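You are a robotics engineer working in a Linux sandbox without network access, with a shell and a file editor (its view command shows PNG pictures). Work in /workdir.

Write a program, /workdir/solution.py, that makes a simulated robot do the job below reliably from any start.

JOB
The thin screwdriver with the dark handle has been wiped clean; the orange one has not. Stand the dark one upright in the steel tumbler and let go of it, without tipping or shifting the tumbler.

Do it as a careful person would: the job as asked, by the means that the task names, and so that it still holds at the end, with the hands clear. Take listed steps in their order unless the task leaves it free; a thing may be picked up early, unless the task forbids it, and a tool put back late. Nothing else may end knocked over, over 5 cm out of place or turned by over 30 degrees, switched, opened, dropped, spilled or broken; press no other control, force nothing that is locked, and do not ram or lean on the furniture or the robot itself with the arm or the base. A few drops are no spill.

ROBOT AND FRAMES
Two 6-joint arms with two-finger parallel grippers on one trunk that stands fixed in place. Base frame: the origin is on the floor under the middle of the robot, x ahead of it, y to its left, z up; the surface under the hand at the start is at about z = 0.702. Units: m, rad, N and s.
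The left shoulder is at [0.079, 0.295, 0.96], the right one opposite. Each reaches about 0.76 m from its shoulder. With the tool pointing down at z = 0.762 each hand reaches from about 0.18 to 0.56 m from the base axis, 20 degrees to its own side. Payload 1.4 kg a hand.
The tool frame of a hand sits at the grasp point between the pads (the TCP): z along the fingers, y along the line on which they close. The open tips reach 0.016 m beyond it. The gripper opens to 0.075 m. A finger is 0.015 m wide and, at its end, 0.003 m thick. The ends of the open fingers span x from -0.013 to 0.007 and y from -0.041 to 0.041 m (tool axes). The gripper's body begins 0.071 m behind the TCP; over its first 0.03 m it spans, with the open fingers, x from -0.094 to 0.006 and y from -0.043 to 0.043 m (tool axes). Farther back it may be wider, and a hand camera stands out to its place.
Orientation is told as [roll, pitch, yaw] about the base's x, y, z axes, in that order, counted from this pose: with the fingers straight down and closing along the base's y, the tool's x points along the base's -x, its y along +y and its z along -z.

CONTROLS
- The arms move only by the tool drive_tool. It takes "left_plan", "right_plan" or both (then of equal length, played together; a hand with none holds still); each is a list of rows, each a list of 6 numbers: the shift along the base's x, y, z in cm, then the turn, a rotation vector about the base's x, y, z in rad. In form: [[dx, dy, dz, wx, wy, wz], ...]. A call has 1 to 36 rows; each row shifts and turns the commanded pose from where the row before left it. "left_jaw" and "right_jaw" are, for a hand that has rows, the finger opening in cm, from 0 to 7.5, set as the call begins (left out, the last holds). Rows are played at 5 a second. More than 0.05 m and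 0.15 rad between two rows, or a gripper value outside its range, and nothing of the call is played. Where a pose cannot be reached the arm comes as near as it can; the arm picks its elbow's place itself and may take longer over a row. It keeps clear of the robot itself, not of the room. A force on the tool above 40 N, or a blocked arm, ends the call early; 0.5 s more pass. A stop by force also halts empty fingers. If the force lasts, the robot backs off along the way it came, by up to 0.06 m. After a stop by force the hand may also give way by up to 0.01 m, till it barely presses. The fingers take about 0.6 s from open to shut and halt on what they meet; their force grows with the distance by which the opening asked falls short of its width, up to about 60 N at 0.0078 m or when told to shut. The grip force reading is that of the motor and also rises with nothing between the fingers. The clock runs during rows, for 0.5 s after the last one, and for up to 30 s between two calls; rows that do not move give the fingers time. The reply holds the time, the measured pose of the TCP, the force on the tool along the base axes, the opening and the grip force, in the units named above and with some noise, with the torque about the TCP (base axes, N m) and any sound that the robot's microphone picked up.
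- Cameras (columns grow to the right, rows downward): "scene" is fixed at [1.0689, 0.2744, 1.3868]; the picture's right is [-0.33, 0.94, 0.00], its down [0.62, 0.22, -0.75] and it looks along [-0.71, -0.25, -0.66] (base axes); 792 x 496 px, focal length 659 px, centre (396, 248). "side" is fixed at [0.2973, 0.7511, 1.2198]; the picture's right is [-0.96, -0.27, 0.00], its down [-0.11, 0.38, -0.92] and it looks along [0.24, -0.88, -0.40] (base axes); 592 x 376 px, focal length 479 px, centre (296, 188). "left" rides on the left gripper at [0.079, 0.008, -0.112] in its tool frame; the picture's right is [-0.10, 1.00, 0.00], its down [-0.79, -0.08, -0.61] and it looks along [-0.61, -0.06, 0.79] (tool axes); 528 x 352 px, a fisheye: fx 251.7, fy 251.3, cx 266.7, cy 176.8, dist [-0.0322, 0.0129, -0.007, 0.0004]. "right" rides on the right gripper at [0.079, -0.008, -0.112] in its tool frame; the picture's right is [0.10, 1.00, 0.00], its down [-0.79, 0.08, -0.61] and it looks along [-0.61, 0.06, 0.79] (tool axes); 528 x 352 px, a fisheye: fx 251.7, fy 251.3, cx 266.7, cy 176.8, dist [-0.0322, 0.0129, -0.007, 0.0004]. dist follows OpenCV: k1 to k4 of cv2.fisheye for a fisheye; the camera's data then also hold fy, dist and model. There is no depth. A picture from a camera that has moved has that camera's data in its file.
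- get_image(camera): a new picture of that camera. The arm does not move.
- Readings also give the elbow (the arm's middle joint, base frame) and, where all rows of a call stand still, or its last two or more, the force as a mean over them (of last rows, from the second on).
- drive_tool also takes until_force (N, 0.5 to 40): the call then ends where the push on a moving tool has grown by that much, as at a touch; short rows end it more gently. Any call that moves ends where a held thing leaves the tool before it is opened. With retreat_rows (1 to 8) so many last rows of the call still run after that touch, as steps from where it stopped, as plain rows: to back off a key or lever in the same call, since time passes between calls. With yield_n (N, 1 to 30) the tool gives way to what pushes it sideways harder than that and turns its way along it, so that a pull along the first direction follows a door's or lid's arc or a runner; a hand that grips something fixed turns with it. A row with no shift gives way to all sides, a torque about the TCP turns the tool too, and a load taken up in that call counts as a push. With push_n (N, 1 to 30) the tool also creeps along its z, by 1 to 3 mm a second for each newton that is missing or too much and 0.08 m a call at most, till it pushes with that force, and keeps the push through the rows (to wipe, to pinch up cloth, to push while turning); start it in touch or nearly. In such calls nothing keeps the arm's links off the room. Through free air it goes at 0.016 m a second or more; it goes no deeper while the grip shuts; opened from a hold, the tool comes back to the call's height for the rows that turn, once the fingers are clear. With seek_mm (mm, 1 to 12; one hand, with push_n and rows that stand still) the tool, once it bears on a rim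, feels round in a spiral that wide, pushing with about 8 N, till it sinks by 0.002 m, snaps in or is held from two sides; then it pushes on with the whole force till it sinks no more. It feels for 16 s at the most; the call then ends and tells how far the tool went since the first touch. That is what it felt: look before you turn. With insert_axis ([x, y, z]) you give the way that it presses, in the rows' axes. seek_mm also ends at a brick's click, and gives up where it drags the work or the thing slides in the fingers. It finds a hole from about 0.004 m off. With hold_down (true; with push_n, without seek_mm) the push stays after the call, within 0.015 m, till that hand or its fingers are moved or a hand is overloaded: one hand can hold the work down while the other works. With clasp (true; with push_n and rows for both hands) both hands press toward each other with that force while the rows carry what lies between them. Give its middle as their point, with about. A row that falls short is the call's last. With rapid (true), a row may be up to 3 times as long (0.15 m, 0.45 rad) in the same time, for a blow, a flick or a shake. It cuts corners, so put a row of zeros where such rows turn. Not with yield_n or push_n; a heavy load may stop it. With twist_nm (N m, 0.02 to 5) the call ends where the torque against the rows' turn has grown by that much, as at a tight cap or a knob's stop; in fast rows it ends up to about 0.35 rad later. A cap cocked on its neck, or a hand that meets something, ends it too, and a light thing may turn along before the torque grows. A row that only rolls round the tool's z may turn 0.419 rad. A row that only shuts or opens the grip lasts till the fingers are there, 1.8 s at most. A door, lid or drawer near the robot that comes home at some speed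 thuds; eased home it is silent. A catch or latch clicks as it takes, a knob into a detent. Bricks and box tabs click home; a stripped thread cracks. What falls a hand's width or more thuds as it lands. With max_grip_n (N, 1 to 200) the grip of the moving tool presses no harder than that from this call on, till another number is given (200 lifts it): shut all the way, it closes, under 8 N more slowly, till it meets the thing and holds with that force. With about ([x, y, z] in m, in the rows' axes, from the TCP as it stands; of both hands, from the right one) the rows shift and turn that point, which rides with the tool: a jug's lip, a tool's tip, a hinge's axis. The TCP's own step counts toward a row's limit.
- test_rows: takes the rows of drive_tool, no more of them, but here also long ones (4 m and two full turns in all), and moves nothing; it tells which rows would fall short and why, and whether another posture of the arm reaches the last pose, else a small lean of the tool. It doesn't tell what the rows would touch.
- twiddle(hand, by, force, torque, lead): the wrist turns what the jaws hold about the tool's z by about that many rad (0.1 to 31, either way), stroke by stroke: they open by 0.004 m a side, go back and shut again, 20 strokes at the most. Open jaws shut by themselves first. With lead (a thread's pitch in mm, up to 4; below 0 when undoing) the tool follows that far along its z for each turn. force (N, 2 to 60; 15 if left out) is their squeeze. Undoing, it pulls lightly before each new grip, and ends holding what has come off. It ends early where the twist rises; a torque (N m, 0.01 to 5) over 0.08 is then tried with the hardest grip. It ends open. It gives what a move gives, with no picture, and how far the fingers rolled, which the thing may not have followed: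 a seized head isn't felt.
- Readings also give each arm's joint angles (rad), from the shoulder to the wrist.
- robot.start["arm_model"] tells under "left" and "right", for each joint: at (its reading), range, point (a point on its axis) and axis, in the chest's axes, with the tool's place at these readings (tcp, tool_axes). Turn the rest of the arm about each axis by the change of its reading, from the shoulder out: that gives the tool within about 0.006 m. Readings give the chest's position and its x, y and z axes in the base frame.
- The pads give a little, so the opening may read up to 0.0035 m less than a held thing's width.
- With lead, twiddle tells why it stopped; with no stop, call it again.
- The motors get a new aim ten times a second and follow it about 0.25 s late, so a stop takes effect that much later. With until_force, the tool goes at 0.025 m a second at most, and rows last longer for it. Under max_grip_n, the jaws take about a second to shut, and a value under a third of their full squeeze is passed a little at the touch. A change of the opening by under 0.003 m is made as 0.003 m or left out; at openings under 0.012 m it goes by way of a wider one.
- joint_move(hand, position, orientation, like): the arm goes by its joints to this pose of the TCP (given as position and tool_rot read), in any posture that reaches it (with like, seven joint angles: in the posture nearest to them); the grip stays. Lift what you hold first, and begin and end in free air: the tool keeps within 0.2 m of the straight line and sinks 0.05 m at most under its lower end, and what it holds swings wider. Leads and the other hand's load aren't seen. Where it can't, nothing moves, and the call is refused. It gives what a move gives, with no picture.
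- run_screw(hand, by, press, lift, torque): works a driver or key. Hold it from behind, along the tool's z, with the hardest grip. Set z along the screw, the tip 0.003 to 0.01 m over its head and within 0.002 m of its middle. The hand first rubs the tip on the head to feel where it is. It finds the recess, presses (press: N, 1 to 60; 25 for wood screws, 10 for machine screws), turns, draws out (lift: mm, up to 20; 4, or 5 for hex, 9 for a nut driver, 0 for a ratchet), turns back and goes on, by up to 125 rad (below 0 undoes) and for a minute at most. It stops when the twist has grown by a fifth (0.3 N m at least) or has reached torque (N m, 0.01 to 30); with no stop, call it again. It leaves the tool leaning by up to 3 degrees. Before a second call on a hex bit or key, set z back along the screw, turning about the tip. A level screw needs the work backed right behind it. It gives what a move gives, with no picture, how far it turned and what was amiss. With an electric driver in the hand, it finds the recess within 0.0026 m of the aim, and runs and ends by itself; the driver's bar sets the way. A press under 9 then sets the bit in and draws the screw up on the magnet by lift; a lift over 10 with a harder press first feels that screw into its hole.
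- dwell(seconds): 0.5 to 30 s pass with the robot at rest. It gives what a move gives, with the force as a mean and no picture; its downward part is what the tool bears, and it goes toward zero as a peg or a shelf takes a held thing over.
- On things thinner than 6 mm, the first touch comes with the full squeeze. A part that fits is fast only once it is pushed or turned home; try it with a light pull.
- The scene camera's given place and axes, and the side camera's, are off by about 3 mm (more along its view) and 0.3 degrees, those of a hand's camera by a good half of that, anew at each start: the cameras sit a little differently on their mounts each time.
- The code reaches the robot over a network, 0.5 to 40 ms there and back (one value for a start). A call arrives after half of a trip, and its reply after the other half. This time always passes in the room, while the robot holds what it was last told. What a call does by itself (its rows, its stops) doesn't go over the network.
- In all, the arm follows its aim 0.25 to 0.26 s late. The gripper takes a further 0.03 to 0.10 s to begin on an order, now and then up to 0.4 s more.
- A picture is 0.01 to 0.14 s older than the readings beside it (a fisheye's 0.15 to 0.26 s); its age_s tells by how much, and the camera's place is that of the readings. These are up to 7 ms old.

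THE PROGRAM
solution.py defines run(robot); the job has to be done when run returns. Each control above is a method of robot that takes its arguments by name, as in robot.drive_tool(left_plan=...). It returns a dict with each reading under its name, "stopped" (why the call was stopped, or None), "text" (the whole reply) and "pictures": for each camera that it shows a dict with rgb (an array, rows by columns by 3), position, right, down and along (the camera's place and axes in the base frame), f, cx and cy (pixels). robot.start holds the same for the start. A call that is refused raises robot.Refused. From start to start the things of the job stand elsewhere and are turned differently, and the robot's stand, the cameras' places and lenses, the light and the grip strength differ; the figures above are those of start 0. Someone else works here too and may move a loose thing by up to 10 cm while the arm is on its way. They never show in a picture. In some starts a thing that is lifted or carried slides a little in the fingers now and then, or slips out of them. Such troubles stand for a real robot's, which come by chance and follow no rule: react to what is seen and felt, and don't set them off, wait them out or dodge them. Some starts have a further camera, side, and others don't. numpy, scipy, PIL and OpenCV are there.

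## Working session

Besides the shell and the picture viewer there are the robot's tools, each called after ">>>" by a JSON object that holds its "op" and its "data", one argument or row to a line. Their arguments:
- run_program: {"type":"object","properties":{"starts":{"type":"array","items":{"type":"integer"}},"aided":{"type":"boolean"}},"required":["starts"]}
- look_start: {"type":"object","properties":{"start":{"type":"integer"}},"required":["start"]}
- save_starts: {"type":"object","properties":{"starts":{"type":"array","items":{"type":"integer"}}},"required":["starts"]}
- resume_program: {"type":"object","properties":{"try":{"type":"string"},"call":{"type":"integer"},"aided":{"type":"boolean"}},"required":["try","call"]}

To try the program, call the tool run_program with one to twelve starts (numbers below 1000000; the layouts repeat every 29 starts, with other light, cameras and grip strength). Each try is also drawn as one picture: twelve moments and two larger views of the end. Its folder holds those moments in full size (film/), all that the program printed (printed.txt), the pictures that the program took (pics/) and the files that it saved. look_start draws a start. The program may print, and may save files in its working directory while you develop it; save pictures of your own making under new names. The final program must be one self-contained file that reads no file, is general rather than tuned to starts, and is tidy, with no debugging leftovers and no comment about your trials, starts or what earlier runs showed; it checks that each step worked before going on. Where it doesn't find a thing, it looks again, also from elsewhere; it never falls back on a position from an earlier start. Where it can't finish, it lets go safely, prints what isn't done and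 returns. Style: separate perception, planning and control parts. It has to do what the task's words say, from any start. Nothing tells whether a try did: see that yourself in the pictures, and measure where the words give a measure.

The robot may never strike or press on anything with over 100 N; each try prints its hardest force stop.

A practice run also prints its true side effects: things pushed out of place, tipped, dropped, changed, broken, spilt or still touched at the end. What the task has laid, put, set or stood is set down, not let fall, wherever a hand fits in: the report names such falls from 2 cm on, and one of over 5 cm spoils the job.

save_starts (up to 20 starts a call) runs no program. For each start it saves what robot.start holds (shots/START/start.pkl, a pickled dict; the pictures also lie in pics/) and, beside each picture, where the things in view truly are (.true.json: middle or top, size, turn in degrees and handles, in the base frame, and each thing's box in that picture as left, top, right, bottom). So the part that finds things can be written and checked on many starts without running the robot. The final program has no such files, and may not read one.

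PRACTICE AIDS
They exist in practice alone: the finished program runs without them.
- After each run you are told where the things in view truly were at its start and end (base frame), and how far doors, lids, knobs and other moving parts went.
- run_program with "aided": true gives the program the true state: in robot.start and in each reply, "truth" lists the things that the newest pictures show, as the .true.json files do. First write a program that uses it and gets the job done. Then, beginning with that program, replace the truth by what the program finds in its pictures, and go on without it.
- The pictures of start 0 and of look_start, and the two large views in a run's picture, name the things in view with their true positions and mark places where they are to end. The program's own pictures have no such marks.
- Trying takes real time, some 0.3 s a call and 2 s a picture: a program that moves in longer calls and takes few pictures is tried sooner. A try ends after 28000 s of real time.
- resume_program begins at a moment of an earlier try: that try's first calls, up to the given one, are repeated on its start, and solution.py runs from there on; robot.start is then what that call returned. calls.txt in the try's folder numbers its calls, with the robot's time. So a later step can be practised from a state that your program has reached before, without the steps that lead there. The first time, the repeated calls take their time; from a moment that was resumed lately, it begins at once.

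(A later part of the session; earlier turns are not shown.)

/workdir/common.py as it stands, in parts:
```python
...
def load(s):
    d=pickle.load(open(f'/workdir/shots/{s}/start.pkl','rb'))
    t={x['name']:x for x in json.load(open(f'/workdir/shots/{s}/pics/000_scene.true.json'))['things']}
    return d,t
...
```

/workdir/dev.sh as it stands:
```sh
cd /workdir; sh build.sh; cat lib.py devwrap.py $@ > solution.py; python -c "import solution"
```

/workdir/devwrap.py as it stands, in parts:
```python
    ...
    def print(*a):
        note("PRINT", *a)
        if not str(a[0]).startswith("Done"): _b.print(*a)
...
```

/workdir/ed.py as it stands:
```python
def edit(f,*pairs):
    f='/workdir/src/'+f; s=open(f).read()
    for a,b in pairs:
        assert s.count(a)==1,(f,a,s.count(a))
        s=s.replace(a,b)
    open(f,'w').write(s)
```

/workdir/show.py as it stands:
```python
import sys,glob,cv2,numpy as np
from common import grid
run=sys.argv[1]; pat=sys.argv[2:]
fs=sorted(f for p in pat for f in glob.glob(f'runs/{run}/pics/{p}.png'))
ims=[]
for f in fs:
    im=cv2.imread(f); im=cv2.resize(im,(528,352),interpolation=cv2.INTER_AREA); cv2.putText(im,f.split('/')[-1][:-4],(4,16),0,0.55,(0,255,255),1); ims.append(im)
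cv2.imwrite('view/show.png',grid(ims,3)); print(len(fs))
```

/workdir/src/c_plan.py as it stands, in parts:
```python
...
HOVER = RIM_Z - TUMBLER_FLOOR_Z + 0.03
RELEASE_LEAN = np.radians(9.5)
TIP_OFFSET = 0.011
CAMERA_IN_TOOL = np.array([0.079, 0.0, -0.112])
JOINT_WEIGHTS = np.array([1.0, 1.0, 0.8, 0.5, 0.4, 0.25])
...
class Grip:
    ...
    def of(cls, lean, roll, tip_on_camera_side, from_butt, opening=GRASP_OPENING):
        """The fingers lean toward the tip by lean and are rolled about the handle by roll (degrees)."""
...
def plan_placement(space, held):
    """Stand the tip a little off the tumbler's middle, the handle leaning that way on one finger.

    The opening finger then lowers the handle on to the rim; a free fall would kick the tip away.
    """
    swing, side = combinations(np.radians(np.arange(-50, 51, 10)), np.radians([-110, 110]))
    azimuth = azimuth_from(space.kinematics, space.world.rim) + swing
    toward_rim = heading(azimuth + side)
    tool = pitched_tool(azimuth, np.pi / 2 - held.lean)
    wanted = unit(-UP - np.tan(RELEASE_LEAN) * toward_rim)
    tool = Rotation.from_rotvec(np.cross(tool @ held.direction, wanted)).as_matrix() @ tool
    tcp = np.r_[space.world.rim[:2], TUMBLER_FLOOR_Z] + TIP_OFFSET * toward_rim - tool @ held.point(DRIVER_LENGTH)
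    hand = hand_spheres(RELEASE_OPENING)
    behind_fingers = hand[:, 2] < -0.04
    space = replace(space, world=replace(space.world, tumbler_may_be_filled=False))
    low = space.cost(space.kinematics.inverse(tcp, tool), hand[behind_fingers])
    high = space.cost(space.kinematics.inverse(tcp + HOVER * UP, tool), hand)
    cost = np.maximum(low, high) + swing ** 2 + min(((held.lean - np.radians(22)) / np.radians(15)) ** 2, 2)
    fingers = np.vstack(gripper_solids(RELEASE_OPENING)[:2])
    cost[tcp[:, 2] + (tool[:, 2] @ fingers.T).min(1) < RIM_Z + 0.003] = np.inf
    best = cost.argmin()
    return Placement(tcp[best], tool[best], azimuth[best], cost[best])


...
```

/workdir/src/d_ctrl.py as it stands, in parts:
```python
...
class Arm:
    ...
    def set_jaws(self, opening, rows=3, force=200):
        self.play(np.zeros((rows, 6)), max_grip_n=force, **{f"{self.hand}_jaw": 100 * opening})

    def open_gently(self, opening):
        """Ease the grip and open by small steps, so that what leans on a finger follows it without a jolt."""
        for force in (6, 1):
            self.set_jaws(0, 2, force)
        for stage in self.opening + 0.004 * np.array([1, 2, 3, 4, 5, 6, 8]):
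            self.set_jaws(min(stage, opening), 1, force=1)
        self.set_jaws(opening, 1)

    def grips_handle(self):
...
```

```bash
cd /workdir; cp solution.py final_v1.py; cat exp_rel.py; tail -32 runs/024_start5012/calls.txt | cut -c1-200
```

```text
import numpy as np
def run(robot):
    h='right' if robot.start['right_grip_width']<0.02 else 'left'
    st={'r':robot.start}; Z=[0]*6; out=[]
    def show(tag,r):
        d={x['name']:x for x in r['truth']}; s=d['thin screwdriver']; t=d['steel tumbler']
        o=np.round(1000*(np.array(s['centre'])-t['centre'])).astype(int)
        line='%s z%.1f w%.1f g%.0f o%s y%.0f'%(tag,1000*r[h+'_position'][2],1000*r[h+'_grip_width'],r[h+'_gripper_force'],o.tolist(),s['yaw'])
        out.append(line)
    def go(rows,tag=None,**k):
        if 'jaw' in k: k[h+'_jaw']=k.pop('jaw')
        r=st['r']=robot.drive_tool(**{h+'_plan':rows},**k)
        if tag: show(tag,r)
        return r
    def unload():
        low=st['r'][h+'_position'][2]
        for _ in range(10):
            if go([[0,0,.25,0,0,0],Z])[h+'_position'][2]>low+.0007: break
        show('unl',st['r'])
    def opening():
        w=st['r'][h+'_grip_width']
        for i in (1,2,3,4,6): go([Z],'op%d'%i if i in(1,6) else None,jaw=100*(w+.004*i))
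    show('in',robot.start)
    variant(go,unload,opening,Z)
    print(' | '.join(out))
54 97.5 s drive_tool
55 98.4 s drive_tool
56 99.3 s drive_tool
57 100.3 s drive_tool
58 101.2 s drive_tool
59 102.1 s drive_tool
60 103.0 s drive_tool
61 104.0 s drive_tool
62 104.9 s drive_tool
63 105.8 s drive_tool
64 106.7 s drive_tool
65 106.7 s get_image
66 107.7 s drive_tool
67 109.0 s drive_tool
68 109.9 s drive_tool
69 110.6 s drive_tool
70 111.8 s drive_tool
71 113.1 s drive_tool
72 114.3 s drive_tool
73 115.0 s drive_tool
74 115.9 s drive_tool
75 116.8 s drive_tool
76 120.0 s drive_tool
77 120.7 s drive_tool
78 125.0 s drive_tool
79 125.7 s drive_tool
80 127.0 s drive_tool
81 127.0 s get_image
82 133.7 s drive_tool
83 134.4 s drive_tool
84 134.4 s get_image
85 134.4 s get_image
```

View /workdir/runs/024_start5023/film.png

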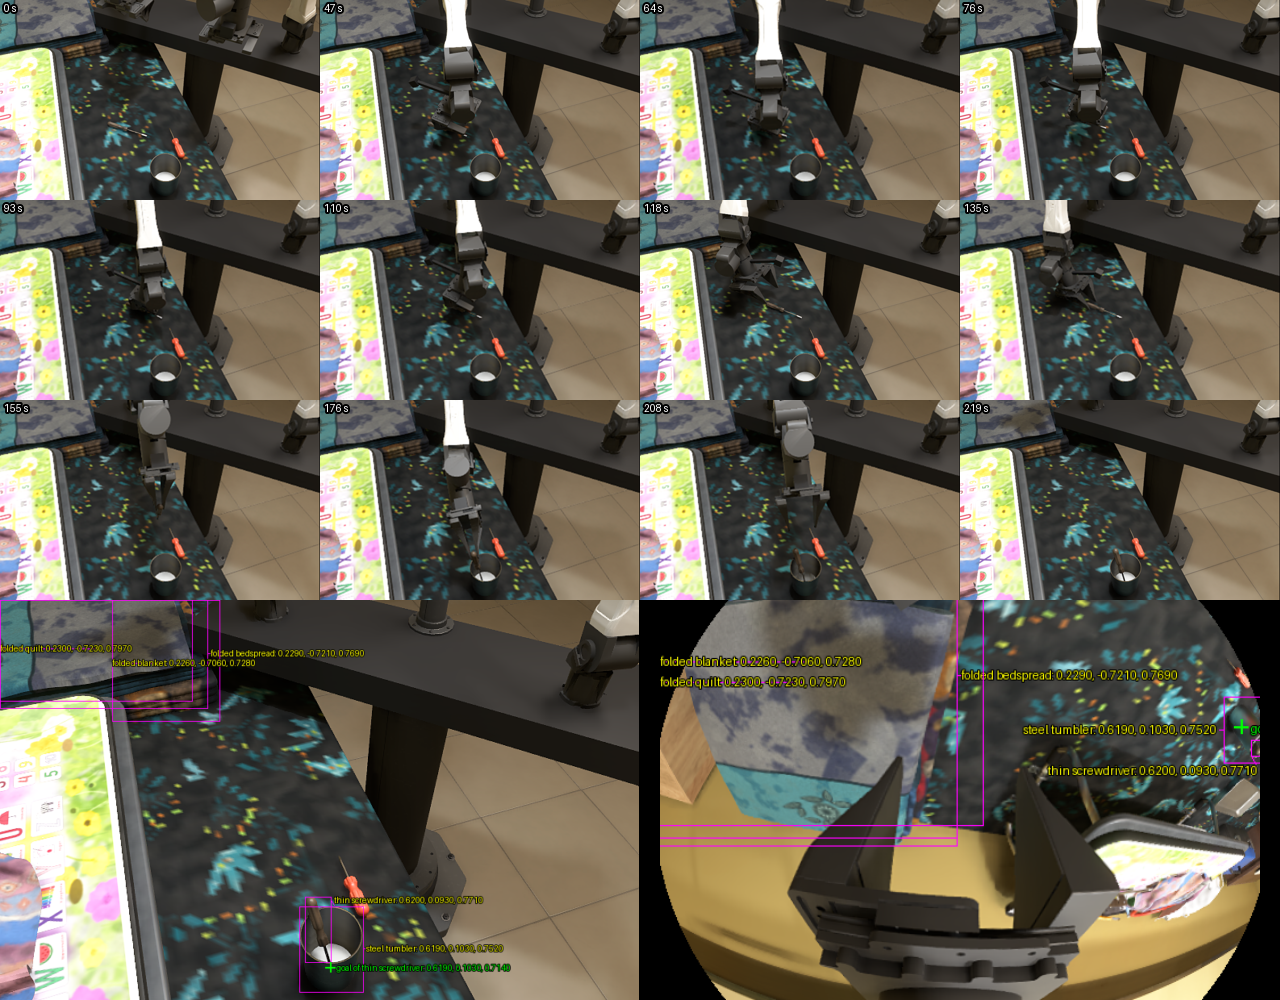

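```bash
cd /workdir && grep -n get_image runs/024_start5023/calls.txt | tail -6; grep -n get_image runs/023_start5003/calls.txt | tail -6; cat > exp2.py <<'EOF'
import numpy as np
class X:
    def __init__(s,robot):
        s.robot=robot; s.r=robot.start; s.h='right' if robot.start['right_grip_width']<0.02 else 'left'; s.out=[]; s.Z=[0]*6
    def show(s,tag):
        r=s.r; h=s.h
        d={x['name']:x for x in r['truth']}
        if 'thin screwdriver' not in d: s.out.append(tag+' ?'); return
        a=d['thin screwdriver']; t=d['steel tumbler']
        o=np.round(1000*(np.array(a['centre'])-t['centre']),1)
        s.out.append('%s z%.1f w%.1f g%.1f o%s y%.0f'%(tag,1000*r[h+'_position'][2],1000*r[h+'_grip_width'],r[h+'_gripper_force'],o.tolist(),a['yaw']))
    def go(s,rows,tag=None,**k):
        if 'jaw' in k: k[s.h+'_jaw']=k.pop('jaw')
        s.r=s.robot.drive_tool(**{s.h+'_plan':rows},**k)
        if tag: s.show(tag)
        return s.r
    @property
    def w(s): return s.r[s.h+'_grip_width']
def run(robot):
    x=X(robot); x.show('in')
    variant(x)
    print(' | '.join(x.out))
EOF
cat exp2.py > solution.py; cat >> solution.py <<'EOF'
def variant(x):
    print([t for t in x.r['truth'] if t['name'] in('thin screwdriver','steel tumbler')])
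    for f in (6,1): x.go([x.Z]*2,'f%d'%f,jaw=0,max_grip_n=f)
    w=x.w
    for i in (1,2,3,4,5,6,8): x.go([x.Z],'op%d'%i,jaw=100*(w+.004*i),max_grip_n=1)
EOF
```

```text
114:114 174.5 s get_image
117:117 176.9 s get_image
131:131 189.5 s get_image
148:148 210.1 s get_image
151:151 218.9 s get_image
152:152 219.0 s get_image
44:44 85.8 s get_image
50:50 94.2 s get_image
65:65 107.8 s get_image
81:81 128.1 s get_image
84:84 136.2 s get_image
85:85 136.2 s get_image
```

>>> {"op": "resume_program", "data": {
  "try": "024_start5012",
  "call": 65,
  "aided": true
}}

```text
start 5012: the program ran to its end; ended at 116 s after 9 calls; force stops 0; side effects: none; picture: runs/025_start5012/film.png
truly, at the start (base frame, m): thin screwdriver middle [0.3, -0.224, 0.709], turned 176.0 degrees; steel tumbler middle [0.671, -0.176, 0.752], turned -129.0 degrees; short screwdriver middle [0.508, -0.044, 0.711], turned -135.0 degrees; large screwdriver middle [0.747, -0.442, 0.955], turned 51.0 degrees
truly, at the end (base frame, m): thin screwdriver middle [0.664, -0.173, 0.77], turned -30.0 degrees; steel tumbler middle [0.671, -0.176, 0.752], turned -129.0 degrees; short screwdriver middle [0.508, -0.044, 0.711], turned -135.0 degrees; studded bracket middle [0.796, -0.429, 0.956], turned -132.0 degrees; striped rag middle [0.947, -0.284, 0.954], its own corners [[1.053, -0.131, 0.942], [0.804, -0.326, 0.942], [0.932, -0.431, 0.942], [1.081, -0.311, 0.942]], 61% lying open; large screwdriver middle [0.747, -0.442, 0.955], turned 51.0 degrees; screwdriver handle middle [0.912, -0.387, 0.953], turned 25.0 degrees; studded bracket middle [0.854, -0.445, 0.956], turned -116.0 degrees; screw packet middle [0.815, -0.489, 0.947]; leaflet middle [0.797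, -0.527, 0.942], its own corners [[0.872, -0.512, 0.942], [0.735, -0.483, 0.942], [0.722, -0.542, 0.942], [0.859, -0.571, 0.942]], 100% lying open; studded bracket middle [0.905, -0.469, 0.956], turned 54.0 degrees; screwdriver shaft middle [0.867, -0.483, 0.974], turned -152.0 degrees; studded bracket middle [0.807, -0.537, 0.956], turned -41.0 degrees
[{'name': 'thin screwdriver', 'centre': [0.658, -0.157, 0.78], 'size': [0.14, 0.016, 0.014], 'yaw': -53.0, 'tilt': 94, 'foot_top_z': [0.709, 0.851]}, {'name': 'steel tumbler', 'centre': [0.671, -0.176, 0.752], 'size': [0.08, 0.078, 0.1], 'yaw': -129.0, 'tilt': 0, 'foot_top_z': [0.702, 0.802]}]
in z829.6 w14.3 g54.8 o[-13.0, 19.0, 28.0] y-53 | f6 z829.8 w15.0 g9.1 o[-14.0, 18.0, 28.0] y-55 | f1 z829.8 w15.1 g5.9 o[-14.0, 17.0, 28.0] y-56 | op1 z829.8 w19.2 g0.0 o[-7.0, 3.0, 18.0] y-30 | op2 z829.6 w23.2 g0.1 o[-7.0, 3.0, 18.0] y-30 | op3 z829.7 w27.1 g0.0 o[-7.0, 3.0, 18.0] y-30 | op4 z829.8 w31.2 g0.1 o[-7.0, 3.0, 18.0] y-30 | op5 z829.8 w35.2 g0.0 o[-7.0, 3.0, 18.0] y-30 | op6 z829.9 w39.1 g0.0 o[-7.0, 3.0, 18.0] y-30 | op8 z829.9 w47.3 g0.1 o[-7.0, 3.0, 18.0] y-30
```

```bash
cd /workdir && python - <<'EOF'
import re
s=open('exp2.py').read()
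s=s.replace("""'%s z%.1f w%.1f g%.1f o%s y%.0f'%(tag,1000*r[h+'_position'][2],1000*r[h+'_grip_width'],r[h+'_gripper_force'],o.tolist(),a['yaw'])""",
"""'%s z%.1f w%.1f g%.0f o%s y%.0f ft%s'%(tag,1000*r[h+'_position'][2],1000*r[h+'_grip_width'],r[h+'_gripper_force'],o.astype(int).tolist(),a['yaw'],[round(1000*v) for v in a['foot_top_z']])""")
s+='''
def soft(x):
    for f in (6,1): x.go([x.Z]*2,'f%d'%f if f==1 else None,jaw=0,max_grip_n=f)
def opening(x,stages=(1,2,3,4,6),size=.004):
    w=x.w
    for i in stages: x.go([x.Z],'op%d'%i if i in (stages[0],stages[-1]) else None,jaw=100*(w+size*i),max_grip_n=1)
'''
open('exp2.py','w').write(s)
EOF
cat exp2.py > solution.py; cat >> solution.py <<'EOF'
def variant(x):
    soft(x)
    for i in range(5): x.go([[0,0,-.25,0,0,0],x.Z],'dn')
    opening(x)
EOF
python show.py 024_start5012 '04*_right' '05*_right' '07*_right' '09*_right'
```

```text
5
```

>>> {"op": "resume_program", "data": {
  "try": "024_start5012",
  "call": 65,
  "aided": true
}}

```text
start 5012: the program ran to its end; ended at 121 s after 12 calls; force stops 0; side effects: none; picture: runs/026_start5012/film.png
truly, at the start (base frame, m): thin screwdriver middle [0.3, -0.224, 0.709], turned 176.0 degrees; steel tumbler middle [0.671, -0.176, 0.752], turned -129.0 degrees; short screwdriver middle [0.508, -0.044, 0.711], turned -135.0 degrees; large screwdriver middle [0.747, -0.442, 0.955], turned 51.0 degrees
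truly, at the end (base frame, m): thin screwdriver middle [0.654, -0.16, 0.778], turned -30.0 degrees; steel tumbler middle [0.671, -0.176, 0.752], turned -129.0 degrees; short screwdriver middle [0.508, -0.044, 0.711], turned -135.0 degrees; studded bracket middle [0.796, -0.429, 0.956], turned -132.0 degrees; striped rag middle [0.947, -0.284, 0.954], its own corners [[1.053, -0.131, 0.942], [0.804, -0.326, 0.942], [0.932, -0.431, 0.942], [1.081, -0.311, 0.942]], 61% lying open; large screwdriver middle [0.747, -0.442, 0.955], turned 51.0 degrees; screwdriver handle middle [0.912, -0.387, 0.953], turned 25.0 degrees; studded bracket middle [0.854, -0.445, 0.956], turned -116.0 degrees; screw packet middle [0.815, -0.489, 0.947]; leaflet middle [0.797, -0.527, 0.942], its own corners [[0.872, -0.512, 0.942], [0.735, -0.483, 0.942], [0.722, -0.542, 0.942], [0.859, -0.571, 0.942]], 100% lying open
in z829.5 w14.3 g54 o[-13, 19, 28] y-53 ft[709, 851] | f1 z829.7 w15.1 g5 o[-14, 17, 28] y-56 ft[710, 851] | dn z829.6 w15.1 g5 o[-14, 17, 28] y-56 ft[710, 851] | dn z828.9 w15.1 g6 o[-14, 17, 28] y-56 ft[710, 851] | dn z830.6 w15.1 g6 o[-13, 17, 29] y-54 ft[711, 852] | dn z829.1 w15.1 g5 o[-13, 17, 28] y-53 ft[709, 851] | dn z828.9 w15.1 g6 o[-12, 17, 28] y-52 ft[709, 851] | op1 z828.6 w19.2 g0 o[-17, 16, 26] y-30 ft[708, 848] | op6 z828.7 w39.1 g0 o[-17, 16, 26] y-30 ft[708, 848]
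```

View /workdir/view/show.png

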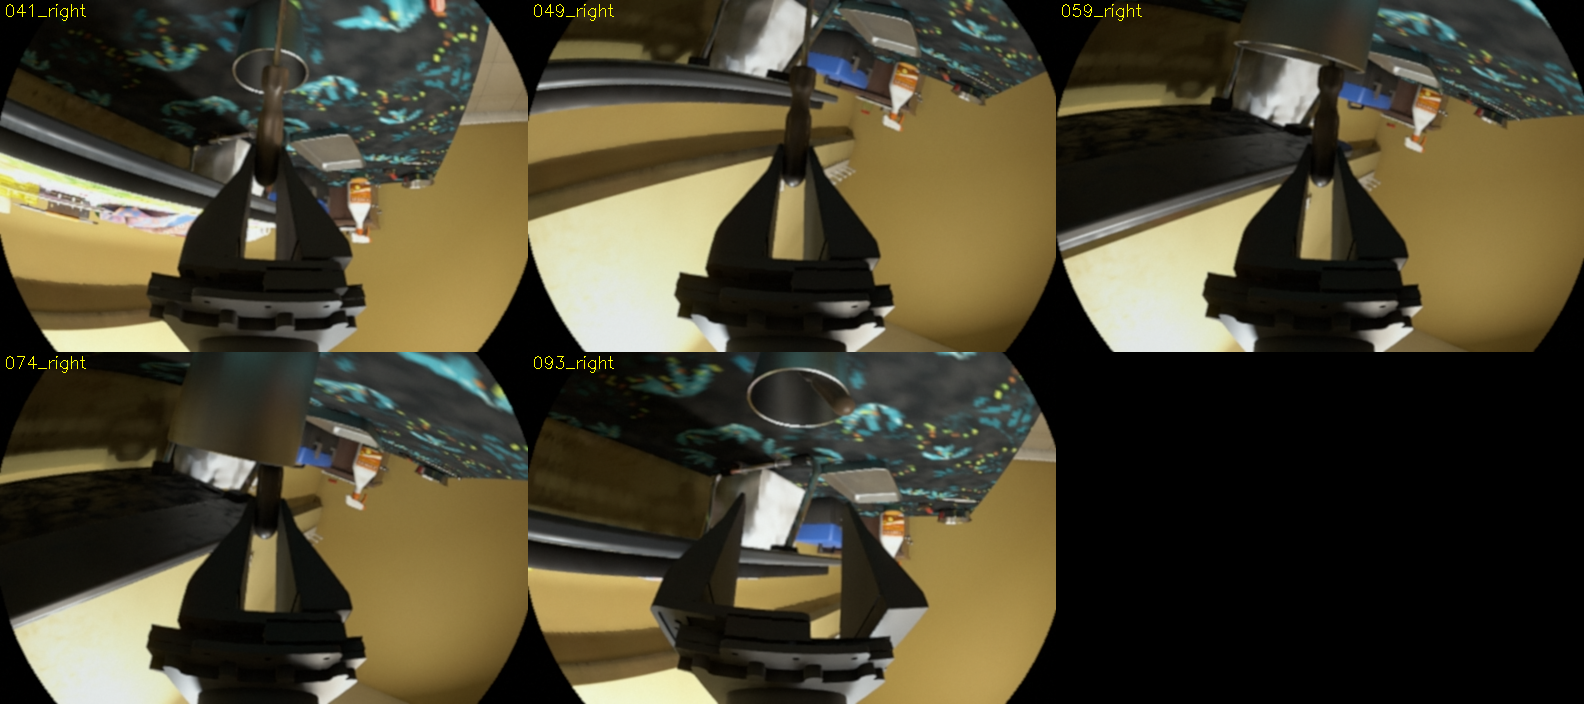

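>>> {"op": "resume_program", "data": {
  "try": "024_start5023",
  "call": 131,
  "aided": true
}}

```text
start 5023: the program ran to its end; ended at 202 s after 12 calls; force stops 0; side effects: none; picture: runs/027_start5023/film.png
truly, at the start (base frame, m): thin screwdriver middle [0.509, -0.087, 0.709], turned 95.0 degrees; steel tumbler middle [0.619, 0.103, 0.752], turned -143.0 degrees; short screwdriver middle [0.484, 0.074, 0.711], turned -135.0 degrees; large screwdriver middle [0.711, -0.336, 0.955], turned 51.0 degrees
truly, at the end (base frame, m): thin screwdriver middle [0.617, 0.096, 0.77], turned 64.0 degrees; steel tumbler middle [0.619, 0.103, 0.752], turned -143.0 degrees; short screwdriver middle [0.484, 0.074, 0.711], turned -135.0 degrees; striped rag middle [0.912, -0.177, 0.954], its own corners [[1.017, -0.025, 0.942], [0.769, -0.22, 0.942], [0.897, -0.325, 0.942], [1.045, -0.204, 0.942]], 61% lying open; steel tray middle [1.015, 0.223, 0.716], turned -133.0 degrees; studded bracket middle [0.761, -0.323, 0.956], turned -132.0 degrees
in z841.6 w14.3 g50 o[13, -15, 28] y103 ft[710, 851] | f1 z841.6 w15.1 g5 o[12, -15, 28] y105 ft[710, 851] | dn z841.0 w15.1 g5 o[12, -15, 28] y105 ft[710, 851] | dn z841.0 w15.1 g5 o[12, -15, 28] y105 ft[710, 851] | dn z840.9 w15.1 g5 o[12, -15, 28] y105 ft[710, 851] | dn z840.7 w15.1 g5 o[12, -15, 28] y105 ft[710, 851] | dn z840.4 w15.1 g5 o[12, -15, 28] y104 ft[710, 851] | op1 z840.9 w19.2 g0 o[-2, -7, 18] y64 ft[707, 833] | op6 z840.9 w39.2 g0 o[-2, -7, 18] y64 ft[707, 833]
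```

>>> {"op": "resume_program", "data": {
  "try": "023_start5003",
  "call": 65,
  "aided": true
}}

```text
start 5003: the program ran to its end; ended at 120 s after 12 calls; force stops 0; side effects: none; picture: runs/028_start5003/film.png
truly, at the start (base frame, m): thin screwdriver middle [0.411, -0.27, 0.709], turned -164.0 degrees; steel tumbler middle [0.606, -0.06, 0.752], turned -10.0 degrees; short screwdriver middle [0.428, -0.053, 0.711], turned -135.0 degrees; large screwdriver middle [0.711, -0.407, 0.955], turned 51.0 degrees
truly, at the end (base frame, m): thin screwdriver middle [0.606, -0.069, 0.771], turned 60.0 degrees; steel tumbler middle [0.606, -0.06, 0.752], turned -10.0 degrees; short screwdriver middle [0.428, -0.053, 0.711], turned -135.0 degrees; studded bracket middle [0.761, -0.393, 0.956], turned -132.0 degrees; striped rag middle [0.912, -0.248, 0.954], its own corners [[1.017, -0.096, 0.942], [0.769, -0.29, 0.942], [0.897, -0.395, 0.942], [1.045, -0.275, 0.942]], 61% lying open; large screwdriver middle [0.711, -0.407, 0.955], turned 51.0 degrees; studded bracket middle [0.819, -0.409, 0.956], turned -116.0 degrees; screw packet middle [0.779, -0.454, 0.947]; studded bracket middle [0.869, -0.433, 0.956], turned 54.0 degrees; screwdriver shaft middle [0.831, -0.448, 0.974], turned -152.0 degrees
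in z841.1 w13.9 g50 o[7, -18, 28] y99 ft[710, 851] | f1 z841.6 w14.5 g5 o[6, -18, 28] y102 ft[710, 851] | dn z841.1 w14.5 g5 o[6, -18, 28] y102 ft[710, 851] | dn z841.9 w14.5 g5 o[6, -18, 29] y101 ft[711, 852] | dn z842.8 w14.5 g5 o[7, -17, 31] y99 ft[712, 854] | dn z840.9 w14.5 g5 o[7, -18, 29] y99 ft[710, 852] | dn z839.9 w14.5 g5 o[7, -17, 28] y99 ft[709, 851] | op1 z841.1 w18.5 g0 o[0, -9, 19] y60 ft[707, 834] | op6 z841.2 w38.6 g0 o[0, -9, 19] y60 ft[707, 834]
```

```bash
cd /workdir && cat devwrap.py | cut -c1-220; cat rows.py | cut -c1-200
```

```text
import pickle as _pickle, traceback as _tb, builtins as _b, functools as _ft
DEV = {}
_run = run
def run(robot):
    np.set_printoptions(precision=3, suppress=True, linewidth=200)
    out = open("notes.txt", "w")
    log = [("start", {}, robot.start)]
    start = dict(robot.start)
    if DEV.get("noside"):
        start["pictures"] = {k: v for k, v in start["pictures"].items() if k != "side"}
    class Proxy:
        Refused = robot.Refused
        def __getattr__(self, name):
            def call(**kw):
                r = getattr(robot, name)(**kw)
                log.append((name, kw, r))
                if name == "drive_tool" and (r["stopped"] or "short" in r["text"] or "sound" in r["text"]):
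                    _b.print("  #%d" % (len(log) - 1), [l for l in r["text"].split("\n") if not l.startswith(("left_", "right_", "chest"))], file=out)
                return r
            return call
    Proxy.start = start
    global note, print
    def note(*a):
        _b.print("#%d" % (len(log) - 1), *a, file=out); out.flush()
    def print(*a):
        note("PRINT", *a)
        if not str(a[0]).startswith("Done"): _b.print(*a)
    G = globals(); undo = []; est = []
    def spy(owner, name, after=None, before=None):
        old = owner[name] if isinstance(owner, dict) else getattr(owner, name)
        @_ft.wraps(old)
        def new(*a, **k):
            if before: before(*a, **k)
            r = old(*a, **k)
            if after: after(r, *a, **k)
            return r
        put = (lambda v: owner.__setitem__(name, v)) if isinstance(owner, dict) else (lambda v: setattr(owner, name, v))
        put(new); undo.append(lambda: put(old))
    S = {"robot": robot}
    def look_after(v, self, *a, **k):
        after = self.true_pose(); b = S["pose"]
        note("   look", self.hand, "FAILED" if v is None else (np.round((after[0] - b[0]) * 1000, 1), np.round(np.degrees(rotation_vector(after[1] @ b[1].T)), 1)))
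        est.append((len(log) - 1, self.hand, self.kinematics.error.copy(), None if v is None else (v.position, v.axes)))
    spy(Arm, "look", look_after, lambda self, *a, **k: S.update(pose=self.true_pose()))
    spy(Arm, "step", lambda r, self, tcp, tool, drop: note("      step h%.1f drop %.1f sank %.1f" % (1000 * (self.true_pose()[0][2] - tcp[2]), 1000 * drop, 1000 * r)))
    spy(Arm, "touch_down", lambda r, self, tcp, tool: (note("touch", np.round(1000 * (self.true_pose()[0] - tcp), 1)), S.update(goal=(tcp, tool))))
    spy(Arm, "unload", lambda r, self: note("unloaded", np.round(1000 * (self.true_pose()[0] - S["goal"][0]), 1), "rose %.1f" % (1000 * (self.true_pose()[0][2] - S["z"]))), lambda self: S.update(z=self.true_pose()[0][2])
    spy(G, "find_tumbler", lambda r, v, *a: note("   tumbler", r[0], "%.2f" % r[1], "hand" if v.fisheye else v.rgb.shape[1]))
    spy(G, "find_driver", lambda r, v, *a: note("   driver", r.middle, "%.1f %.2f" % (np.degrees(r.yaw), r.score), "hand" if v.fisheye else v.rgb.shape[1]))
    spy(World, "follow_orange", lambda r, self, v: note("   orange", self.orange[3::7, :2].tolist().__len__(), np.round(self.orange[3::7, :2], 3).tolist()))
    spy(G, "plan_pick", lambda r, *a, **k: note("pick", r and (r.hand, round(r.cost, 2), "lean %.0f" % np.degrees(np.arcsin(r.grip.tool[0, 2])), r.to_turn)))
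    spy(G, "plan_lay_down", lambda r, *a, **k: note("spot", r))
    spy(G, "fit_held", lambda r, h, *a: note("held lean %.1f -> %.1f" % (np.degrees(h.lean), np.degrees(r.lean)), "pinch %.1f -> %.1f" % (-1000 * h.butt[0] / h.direction[0], -1000 * r.butt[0] / r.direction[0]), "y %.1f" 
    def rim_after(r, e, guess, reach):
        extra = ""
        job = S.get("job")
        if e.view.fisheye and job.held is not None:
            tcp, tool = job.arm.true_pose(); tip = tcp + tool @ job.held.point(DRIVER_LENGTH); d = tool @ job.held.direction
            at = tip + d * (r[0][2] - tip[2]) / d[2]
            extra = "tip %.1f z %.1f axis@rim %.1f" % (1000 * np.linalg.norm((tip - r[0])[:2]), 1000 * (tip[2] - r[0][2] + 0.091), 1000 * np.linalg.norm((at - r[0])[:2]))
        note("rim", np.round(1000 * (r[0] - guess), 1), "%.2f" % r[1], extra)
    spy(G, "fit_rim", rim_after)
    spy(G, "stands_in_tumbler", lambda r, *a: note("stands", r))
    spy(Job, "do", None, lambda self: S.update(job=self))
    for n in ("locate", "pick_up", "lay_down", "stand_in_tumbler", "set_in", "seen_standing", "give_up"):
        spy(Job, n, None, lambda *a, n=n, **k: note("==", n))
    spy(Job, "close_on_handle", lambda r, self: note("width", self.arm.opening))
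    if "inject" in DEV: DEV["inject"](spy, S, note, G)
    try:
        _run(Proxy())
    except Exception:
        _b.print(_tb.format_exc()[-300:]); _b.print(_tb.format_exc(), file=out)
    finally:
        for u in undo[::-1]: u()
        out.close()
        _pickle.dump((log, est), open("log.pkl", "wb"))
import pickle,sys,numpy as np
log,est=pickle.load(open(f'runs/{sys.argv[1]}/log.pkl','rb'))[:2]
np.set_printoptions(precision=1,suppress=True,linewidth=220)
for i in range(int(sys.argv[2]),min(len(log),int(sys.argv[3])+1)):
    n,kw,r=log[i]
    if n=='drive_tool':
        h='right' if 'right_plan' in kw else 'left'
        d={x['name']:x for x in r.get('truth',[])}; s=d.get('thin screwdriver')
        rows=np.array(kw[h+'_plan']); print(i,len(rows),rows[:,:3].sum(0)*10,kw.get(h+'_jaw',''),'->',np.array(r[h+'_position'])*1000,(np.array(r[h+'_tool_rot'])*1000).astype(int),r[h+'_force'],r[h+'_
```

```bash
cd /workdir && cat > t_rel.py <<'EOF'
import pickle,glob,sys,re,numpy as np
from scipy.spatial.transform import Rotation as R
def tr(r):
    d={x['name']:x for x in r.get('truth',[])}
    if 'thin screwdriver' in d and 'steel tumbler' in d: return d['thin screwdriver'],np.array(d['steel tumbler']['centre'])
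for f in sorted(g for p in sys.argv[1:] for g in glob.glob(f'runs/{p}/log.pkl')):
    log=pickle.load(open(f,'rb'))[0]; notes=open(f.replace('log.pkl','notes.txt')).read()
    m=re.findall(r'#(\d+) rim .*?tip ([\d.]+) z (\S+) axis@rim ([\d.]+)\n(?:#\d+ (?:== seen|   open|PRINT))',notes)
    if not m: continue
    i=int(m[-1][0]); seq=[]
    for j in range(i,min(i+14,len(log))):
        n,kw,r=log[j]
        if n=='drive_tool' and tr(r):
            h='right' if 'right_plan' in kw else 'left'
            if np.abs(kw[h+'_plan']).max()>0 and j>i+3: break
            seq.append((r,h))
    pre=[(r,h) for r,h in [(log[k][2],'right' if 'right_plan' in log[k][1] else 'left') for k in range(i-1,i+8) if log[k][0]=='drive_tool'] if tr(r) and r[h+'_grip_width']<.0158]
    if not pre or not seq: continue
    r,h=pre[-1]
    T=R.from_euler('xyz',r[h+'_tool_rot']).as_matrix()@np.diag([-1,1,-1]); fw=T[:,2]*[1,1,0]; fw/=np.linalg.norm(fw); sd=np.cross([0,0,1],fw)
    def desc(r):
        s,t=tr(r); o=1000*(np.array(s['centre'])-t); d=-np.array([np.cos(np.radians(s['yaw'])),np.sin(np.radians(s['yaw'])),0])
        return o@fw,o@sd,np.hypot(*o[:2]),o[2],np.degrees(np.arctan2(d@sd,d@fw)),round(1000*s['foot_top_z'][0])
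    a=desc(r); post=[desc(x) for x,hh in seq if x[hh+'_grip_width']>.0158]
    if not post: continue
    b,c=post[0],post[-1]
    print(f.split('/')[1][:3],f.split('/')[1][9:],h[0],'est',m[-1][3],'pre f%.0f s%.0f r%.1f z%.0f dir%.0f ft%d'%a,'| op1 f%.0f s%.0f r%.0f z%.0f dir%.0f'%b[:5],'| end z%.0f dir%.0f'%c[3:5],'FULL' if c[3]<23 else '')
EOF
python t_rel.py '013_*' '014_*' '015_*' '016_*'
```

```text
013 3001 l est 26.7 pre f-7 s-22 r22.8 z28 dir-118 ft709 | op1 f-16 s-18 r24 z26 dir-136 | end z26 dir-136 
013 3002 r est 24.9 pre f-8 s18 r19.8 z29 dir110 ft710 | op1 f-10 s19 r21 z28 dir116 | end z27 dir118 
014 3003 l est 28.4 pre f-5 s25 r25.3 z28 dir117 ft710 | op1 f-10 s23 r25 z26 dir153 | end z26 dir153 
014 3004 r est 25.9 pre f-8 s-20 r22.0 z28 dir-117 ft709 | op1 f-16 s-17 r23 z26 dir-134 | end z26 dir-134 
014 3005 r est 28.0 pre f-7 s23 r24.4 z31 dir111 ft713 | op1 f-12 s23 r26 z28 dir129 | end z28 dir129 
014 3006 l est 26.9 pre f-9 s20 r22.1 z28 dir107 ft710 | op1 f-9 s22 r24 z28 dir108 | end z28 dir107 
014 3007 r est 27.1 pre f-13 s-19 r23.0 z28 dir-109 ft710 | op1 f-18 s-18 r25 z28 dir-129 | end z28 dir-129 
014 3008 r est 24.6 pre f-3 s20 r20.0 z28 dir103 ft709 | op1 f7 s21 r22 z26 dir97 | end z26 dir97 
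014 3009 r est 25.2 pre f-9 s19 r21.4 z30 dir108 ft711 | op1 f-18 s17 r25 z27 dir137 | end z27 dir137 
014 3010 l est 22.2 pre f-8 s-18 r19.2 z29 dir-111 ft711 | op1 f-16 s-20 r25 z26 dir-149 | end z26 dir-149 
014 3011 r est 26.4 pre f-9 s20 r22.5 z28 dir106 ft710 | op1 f-17 s19 r25 z28 dir132 | end z28 dir132 
014 3012 l est 26.9 pre f-9 s-21 r22.6 z28 dir-115 ft709 | op1 f-15 s-20 r25 z27 dir-134 | end z27 dir-134 
014 3013 l est 21.6 pre f-6 s-20 r20.6 z28 dir-115 ft710 | op1 f-14 s-18 r23 z27 dir-152 | end z27 dir-152 
014 3014 r est 25.1 pre f-9 s-18 r20.4 z29 dir-114 ft711 | op1 f-17 s-16 r23 z26 dir-143 | end z26 dir-143 
015 3015 r est 32.2 pre f-4 s-21 r21.1 z29 dir-116 ft711 | op1 f-15 s-16 r22 z27 dir-142 | end z27 dir-142 
015 3017 r est 28.7 pre f-6 s-20 r20.9 z30 dir-115 ft712 | op1 f-15 s-19 r24 z26 dir-155 | end z26 dir-155 
015 3020 r est 30.2 pre f-2 s-21 r21.0 z28 dir-118 ft710 | op1 f-14 s-18 r23 z26 dir-158 | end z26 dir-158 
015 3021 r est 26.7 pre f-8 s21 r22.7 z29 dir106 ft711 | op1 f-14 s18 r23 z27 dir139 | end z27 dir139 
015 3022 r est 26.1 pre f-10 s-20 r22.6 z30 dir-113 ft711 | op1 f-17 s-17 r24 z26 dir-142 | end z26 dir-142 
015 3023 r est 30.5 pre f-10 s-20 r22.0 z28 dir-112 ft710 | op1 f-17 s-17 r24 z26 dir-147 | end z26 dir-147 
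015 3024 l est 24.8 pre f-11 s-21 r23.4 z28 dir-131 ft709 | op1 f-13 s-19 r23 z27 dir-142 | end z27 dir-142 
015 3025 r est 32.0 pre f-6 s-21 r21.8 z28 dir-105 ft710 | op1 f-16 s-19 r25 z27 dir-138 | end z27 dir-138 
015 3026 r est 27.0 pre f-10 s-21 r23.1 z29 dir-110 ft710 | op1 f-15 s-20 r25 z28 dir-131 | end z28 dir-131 
016 4004 r est 27.6 pre f-6 s-18 r19.4 z28 dir-115 ft710 | op1 f-8 s-1 r8 z18 dir-149 | end z18 dir-149 FULL
016 4007 r est 25.8 pre f-7 s19 r20.6 z28 dir104 ft710 | op1 f-16 s18 r24 z27 dir137 | end z27 dir137 
016 4013 r est 23.9 pre f-6 s19 r19.8 z28 dir117 ft709 | op1 f-18 s16 r24 z27 dir148 | end z26 dir148 
016 4014 r est 26.2 pre f-10 s-21 r23.0 z29 dir-111 ft710 | op1 f-11 s-21 r24 z28 dir-116 | end z28 dir-116 
016 4016 l est 26.6 pre f-9 s-21 r23.3 z28 dir-116 ft710 | op1 f-14 s-22 r26 z28 dir-134 | end z28 dir-134 
016 4017 r est 32.5 pre f-1 s-23 r22.8 z28 dir-121 ft709 | op1 f-2 s-10 r10 z19 dir-148 | end z19 dir-148 FULL
016 4020 r est 34.9 pre f-11 s-20 r23.0 z28 dir-123 ft709 | op1 f-14 s-17 r23 z26 dir-141 | end z26 dir-141 
```

```bash
cd /workdir; cat exp2.py > solution.py; cat >> solution.py <<'EOF'
def variant(x):
    soft(x)
    opening(x,(4,6))
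EOF
```

```text
(no output)
```

>>> {"op": "resume_program", "data": {
  "try": "024_start5023",
  "call": 131,
  "aided": true
}}

```text
start 5023: the program ran to its end; ended at 193 s after 4 calls; force stops 0; side effects: none; picture: runs/029_start5023/film.png
truly, at the start (base frame, m): thin screwdriver middle [0.509, -0.087, 0.709], turned 95.0 degrees; steel tumbler middle [0.619, 0.103, 0.752], turned -143.0 degrees; short screwdriver middle [0.484, 0.074, 0.711], turned -135.0 degrees; large screwdriver middle [0.711, -0.336, 0.955], turned 51.0 degrees
truly, at the end (base frame, m): thin screwdriver middle [0.624, 0.08, 0.778], turned 85.0 degrees; steel tumbler middle [0.619, 0.103, 0.752], turned -143.0 degrees; short screwdriver middle [0.484, 0.074, 0.711], turned -135.0 degrees; striped rag middle [0.912, -0.177, 0.954], its own corners [[1.017, -0.025, 0.942], [0.769, -0.22, 0.942], [0.897, -0.325, 0.942], [1.045, -0.204, 0.942]], 61% lying open; steel tray middle [1.015, 0.223, 0.716], turned -133.0 degrees; studded bracket middle [0.761, -0.323, 0.956], turned -132.0 degrees
in z841.5 w14.3 g50 o[13, -15, 28] y103 ft[710, 851] | f1 z841.6 w15.1 g5 o[12, -15, 28] y105 ft[710, 851] | op4 z841.1 w31.3 g0 o[5, -23, 26] y85 ft[708, 849] | op6 z841.0 w39.2 g0 o[5, -23, 26] y85 ft[708, 849]
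```

>>> {"op": "resume_program", "data": {
  "try": "023_start5003",
  "call": 65,
  "aided": true
}}

```text
start 5003: the program ran to its end; ended at 111 s after 4 calls; force stops 0; side effects: none; picture: runs/030_start5003/film.png
truly, at the start (base frame, m): thin screwdriver middle [0.411, -0.27, 0.709], turned -164.0 degrees; steel tumbler middle [0.606, -0.06, 0.752], turned -10.0 degrees; short screwdriver middle [0.428, -0.053, 0.711], turned -135.0 degrees; large screwdriver middle [0.711, -0.407, 0.955], turned 51.0 degrees
truly, at the end (base frame, m): thin screwdriver middle [0.606, -0.084, 0.778], turned 85.0 degrees; steel tumbler middle [0.606, -0.06, 0.752], turned -10.0 degrees; short screwdriver middle [0.428, -0.053, 0.711], turned -135.0 degrees; striped rag middle [0.912, -0.248, 0.954], its own corners [[1.017, -0.096, 0.942], [0.769, -0.29, 0.942], [0.897, -0.395, 0.942], [1.045, -0.275, 0.942]], 61% lying open; large screwdriver middle [0.711, -0.407, 0.955], turned 51.0 degrees
in z841.2 w13.9 g50 o[7, -18, 28] y99 ft[710, 851] | f1 z841.6 w14.5 g5 o[6, -18, 28] y102 ft[710, 851] | op4 z841.4 w30.7 g0 o[0, -24, 26] y85 ft[708, 849] | op6 z841.4 w38.6 g0 o[0, -24, 26] y85 ft[708, 849]
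```

>>> {"op": "resume_program", "data": {
  "try": "024_start5012",
  "call": 65,
  "aided": true
}}

```text
start 5012: the program ran to its end; ended at 111 s after 4 calls; force stops 0; side effects: none; picture: runs/031_start5012/film.png
truly, at the start (base frame, m): thin screwdriver middle [0.3, -0.224, 0.709], turned 176.0 degrees; steel tumbler middle [0.671, -0.176, 0.752], turned -129.0 degrees; short screwdriver middle [0.508, -0.044, 0.711], turned -135.0 degrees; large screwdriver middle [0.747, -0.442, 0.955], turned 51.0 degrees
truly, at the end (base frame, m): thin screwdriver middle [0.657, -0.158, 0.778], turned -50.0 degrees; steel tumbler middle [0.671, -0.176, 0.752], turned -129.0 degrees; short screwdriver middle [0.508, -0.044, 0.711], turned -135.0 degrees; studded bracket middle [0.796, -0.429, 0.956], turned -132.0 degrees; striped rag middle [0.947, -0.284, 0.954], its own corners [[1.053, -0.131, 0.942], [0.804, -0.326, 0.942], [0.932, -0.431, 0.942], [1.081, -0.311, 0.942]], 61% lying open; large screwdriver middle [0.747, -0.442, 0.955], turned 51.0 degrees; screwdriver handle middle [0.912, -0.387, 0.953], turned 25.0 degrees; studded bracket middle [0.854, -0.445, 0.956], turned -116.0 degrees; screw packet middle [0.815, -0.489, 0.947]; leaflet middle [0.797, -0.527, 0.942], its own corners [[0.872, -0.512, 0.942], [0.735, -0.483, 0.942], [0.722, -0.542, 0.942], [0.859, -0.571, 0.942]], 100% lying open
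in z829.5 w14.3 g54 o[-13, 19, 28] y-53 ft[709, 851] | f1 z829.7 w15.1 g5 o[-14, 17, 28] y-56 ft[710, 851] | op4 z829.6 w31.2 g0 o[-14, 18, 26] y-50 ft[708, 848] | op6 z829.7 w39.1 g0 o[-14, 18, 26] y-50 ft[708, 848]
```

```bash
cd /workdir && rm -rf src_v3 && cp -r src src_v3 && python - <<'EOF'
from ed import edit
edit('d_ctrl.py',('''        """Ease the grip and open by small steps, so that what leans on a finger follows it without a jolt."""
        for force in (6, 1):
            self.set_jaws(0, 2, force)
        for stage in self.opening + 0.004 * np.array([1, 2, 3, 4, 5, 6, 8]):
            self.set_jaws(min(stage, opening), 1, force=1)
        self.set_jaws(opening, 1)
''','''        """Ease the grip before opening, so that the squeezed pads do not jolt what they let go of."""
        for force in (6, 1):
            self.set_jaws(0, 2, force)
        self.set_jaws(opening, 4, force=1)
'''))
edit('c_plan.py',('RELEASE_LEAN = np.radians(9.5)\nTIP_OFFSET = 0.011\n','RELEASE_LEAN = np.radians(8.5)\nTIP_OFFSET = 0.0135\n'),
('np.radians([-110, 110])','np.radians([-100, 100])'),
('''    """Stand the tip a little off the tumbler's middle, the handle leaning that way on one finger.

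    The opening finger then lowers the handle on to the rim; a free fall would kick the tip away.
''','''    """Stand the tip a little off the tumbler's middle, the handle leaning that way almost on the rim.

    Let go, it then has only a little way to tip; a longer fall would kick the tip across the floor.
'''))
EOF
sh dev.sh
```

```text
(no output)
```

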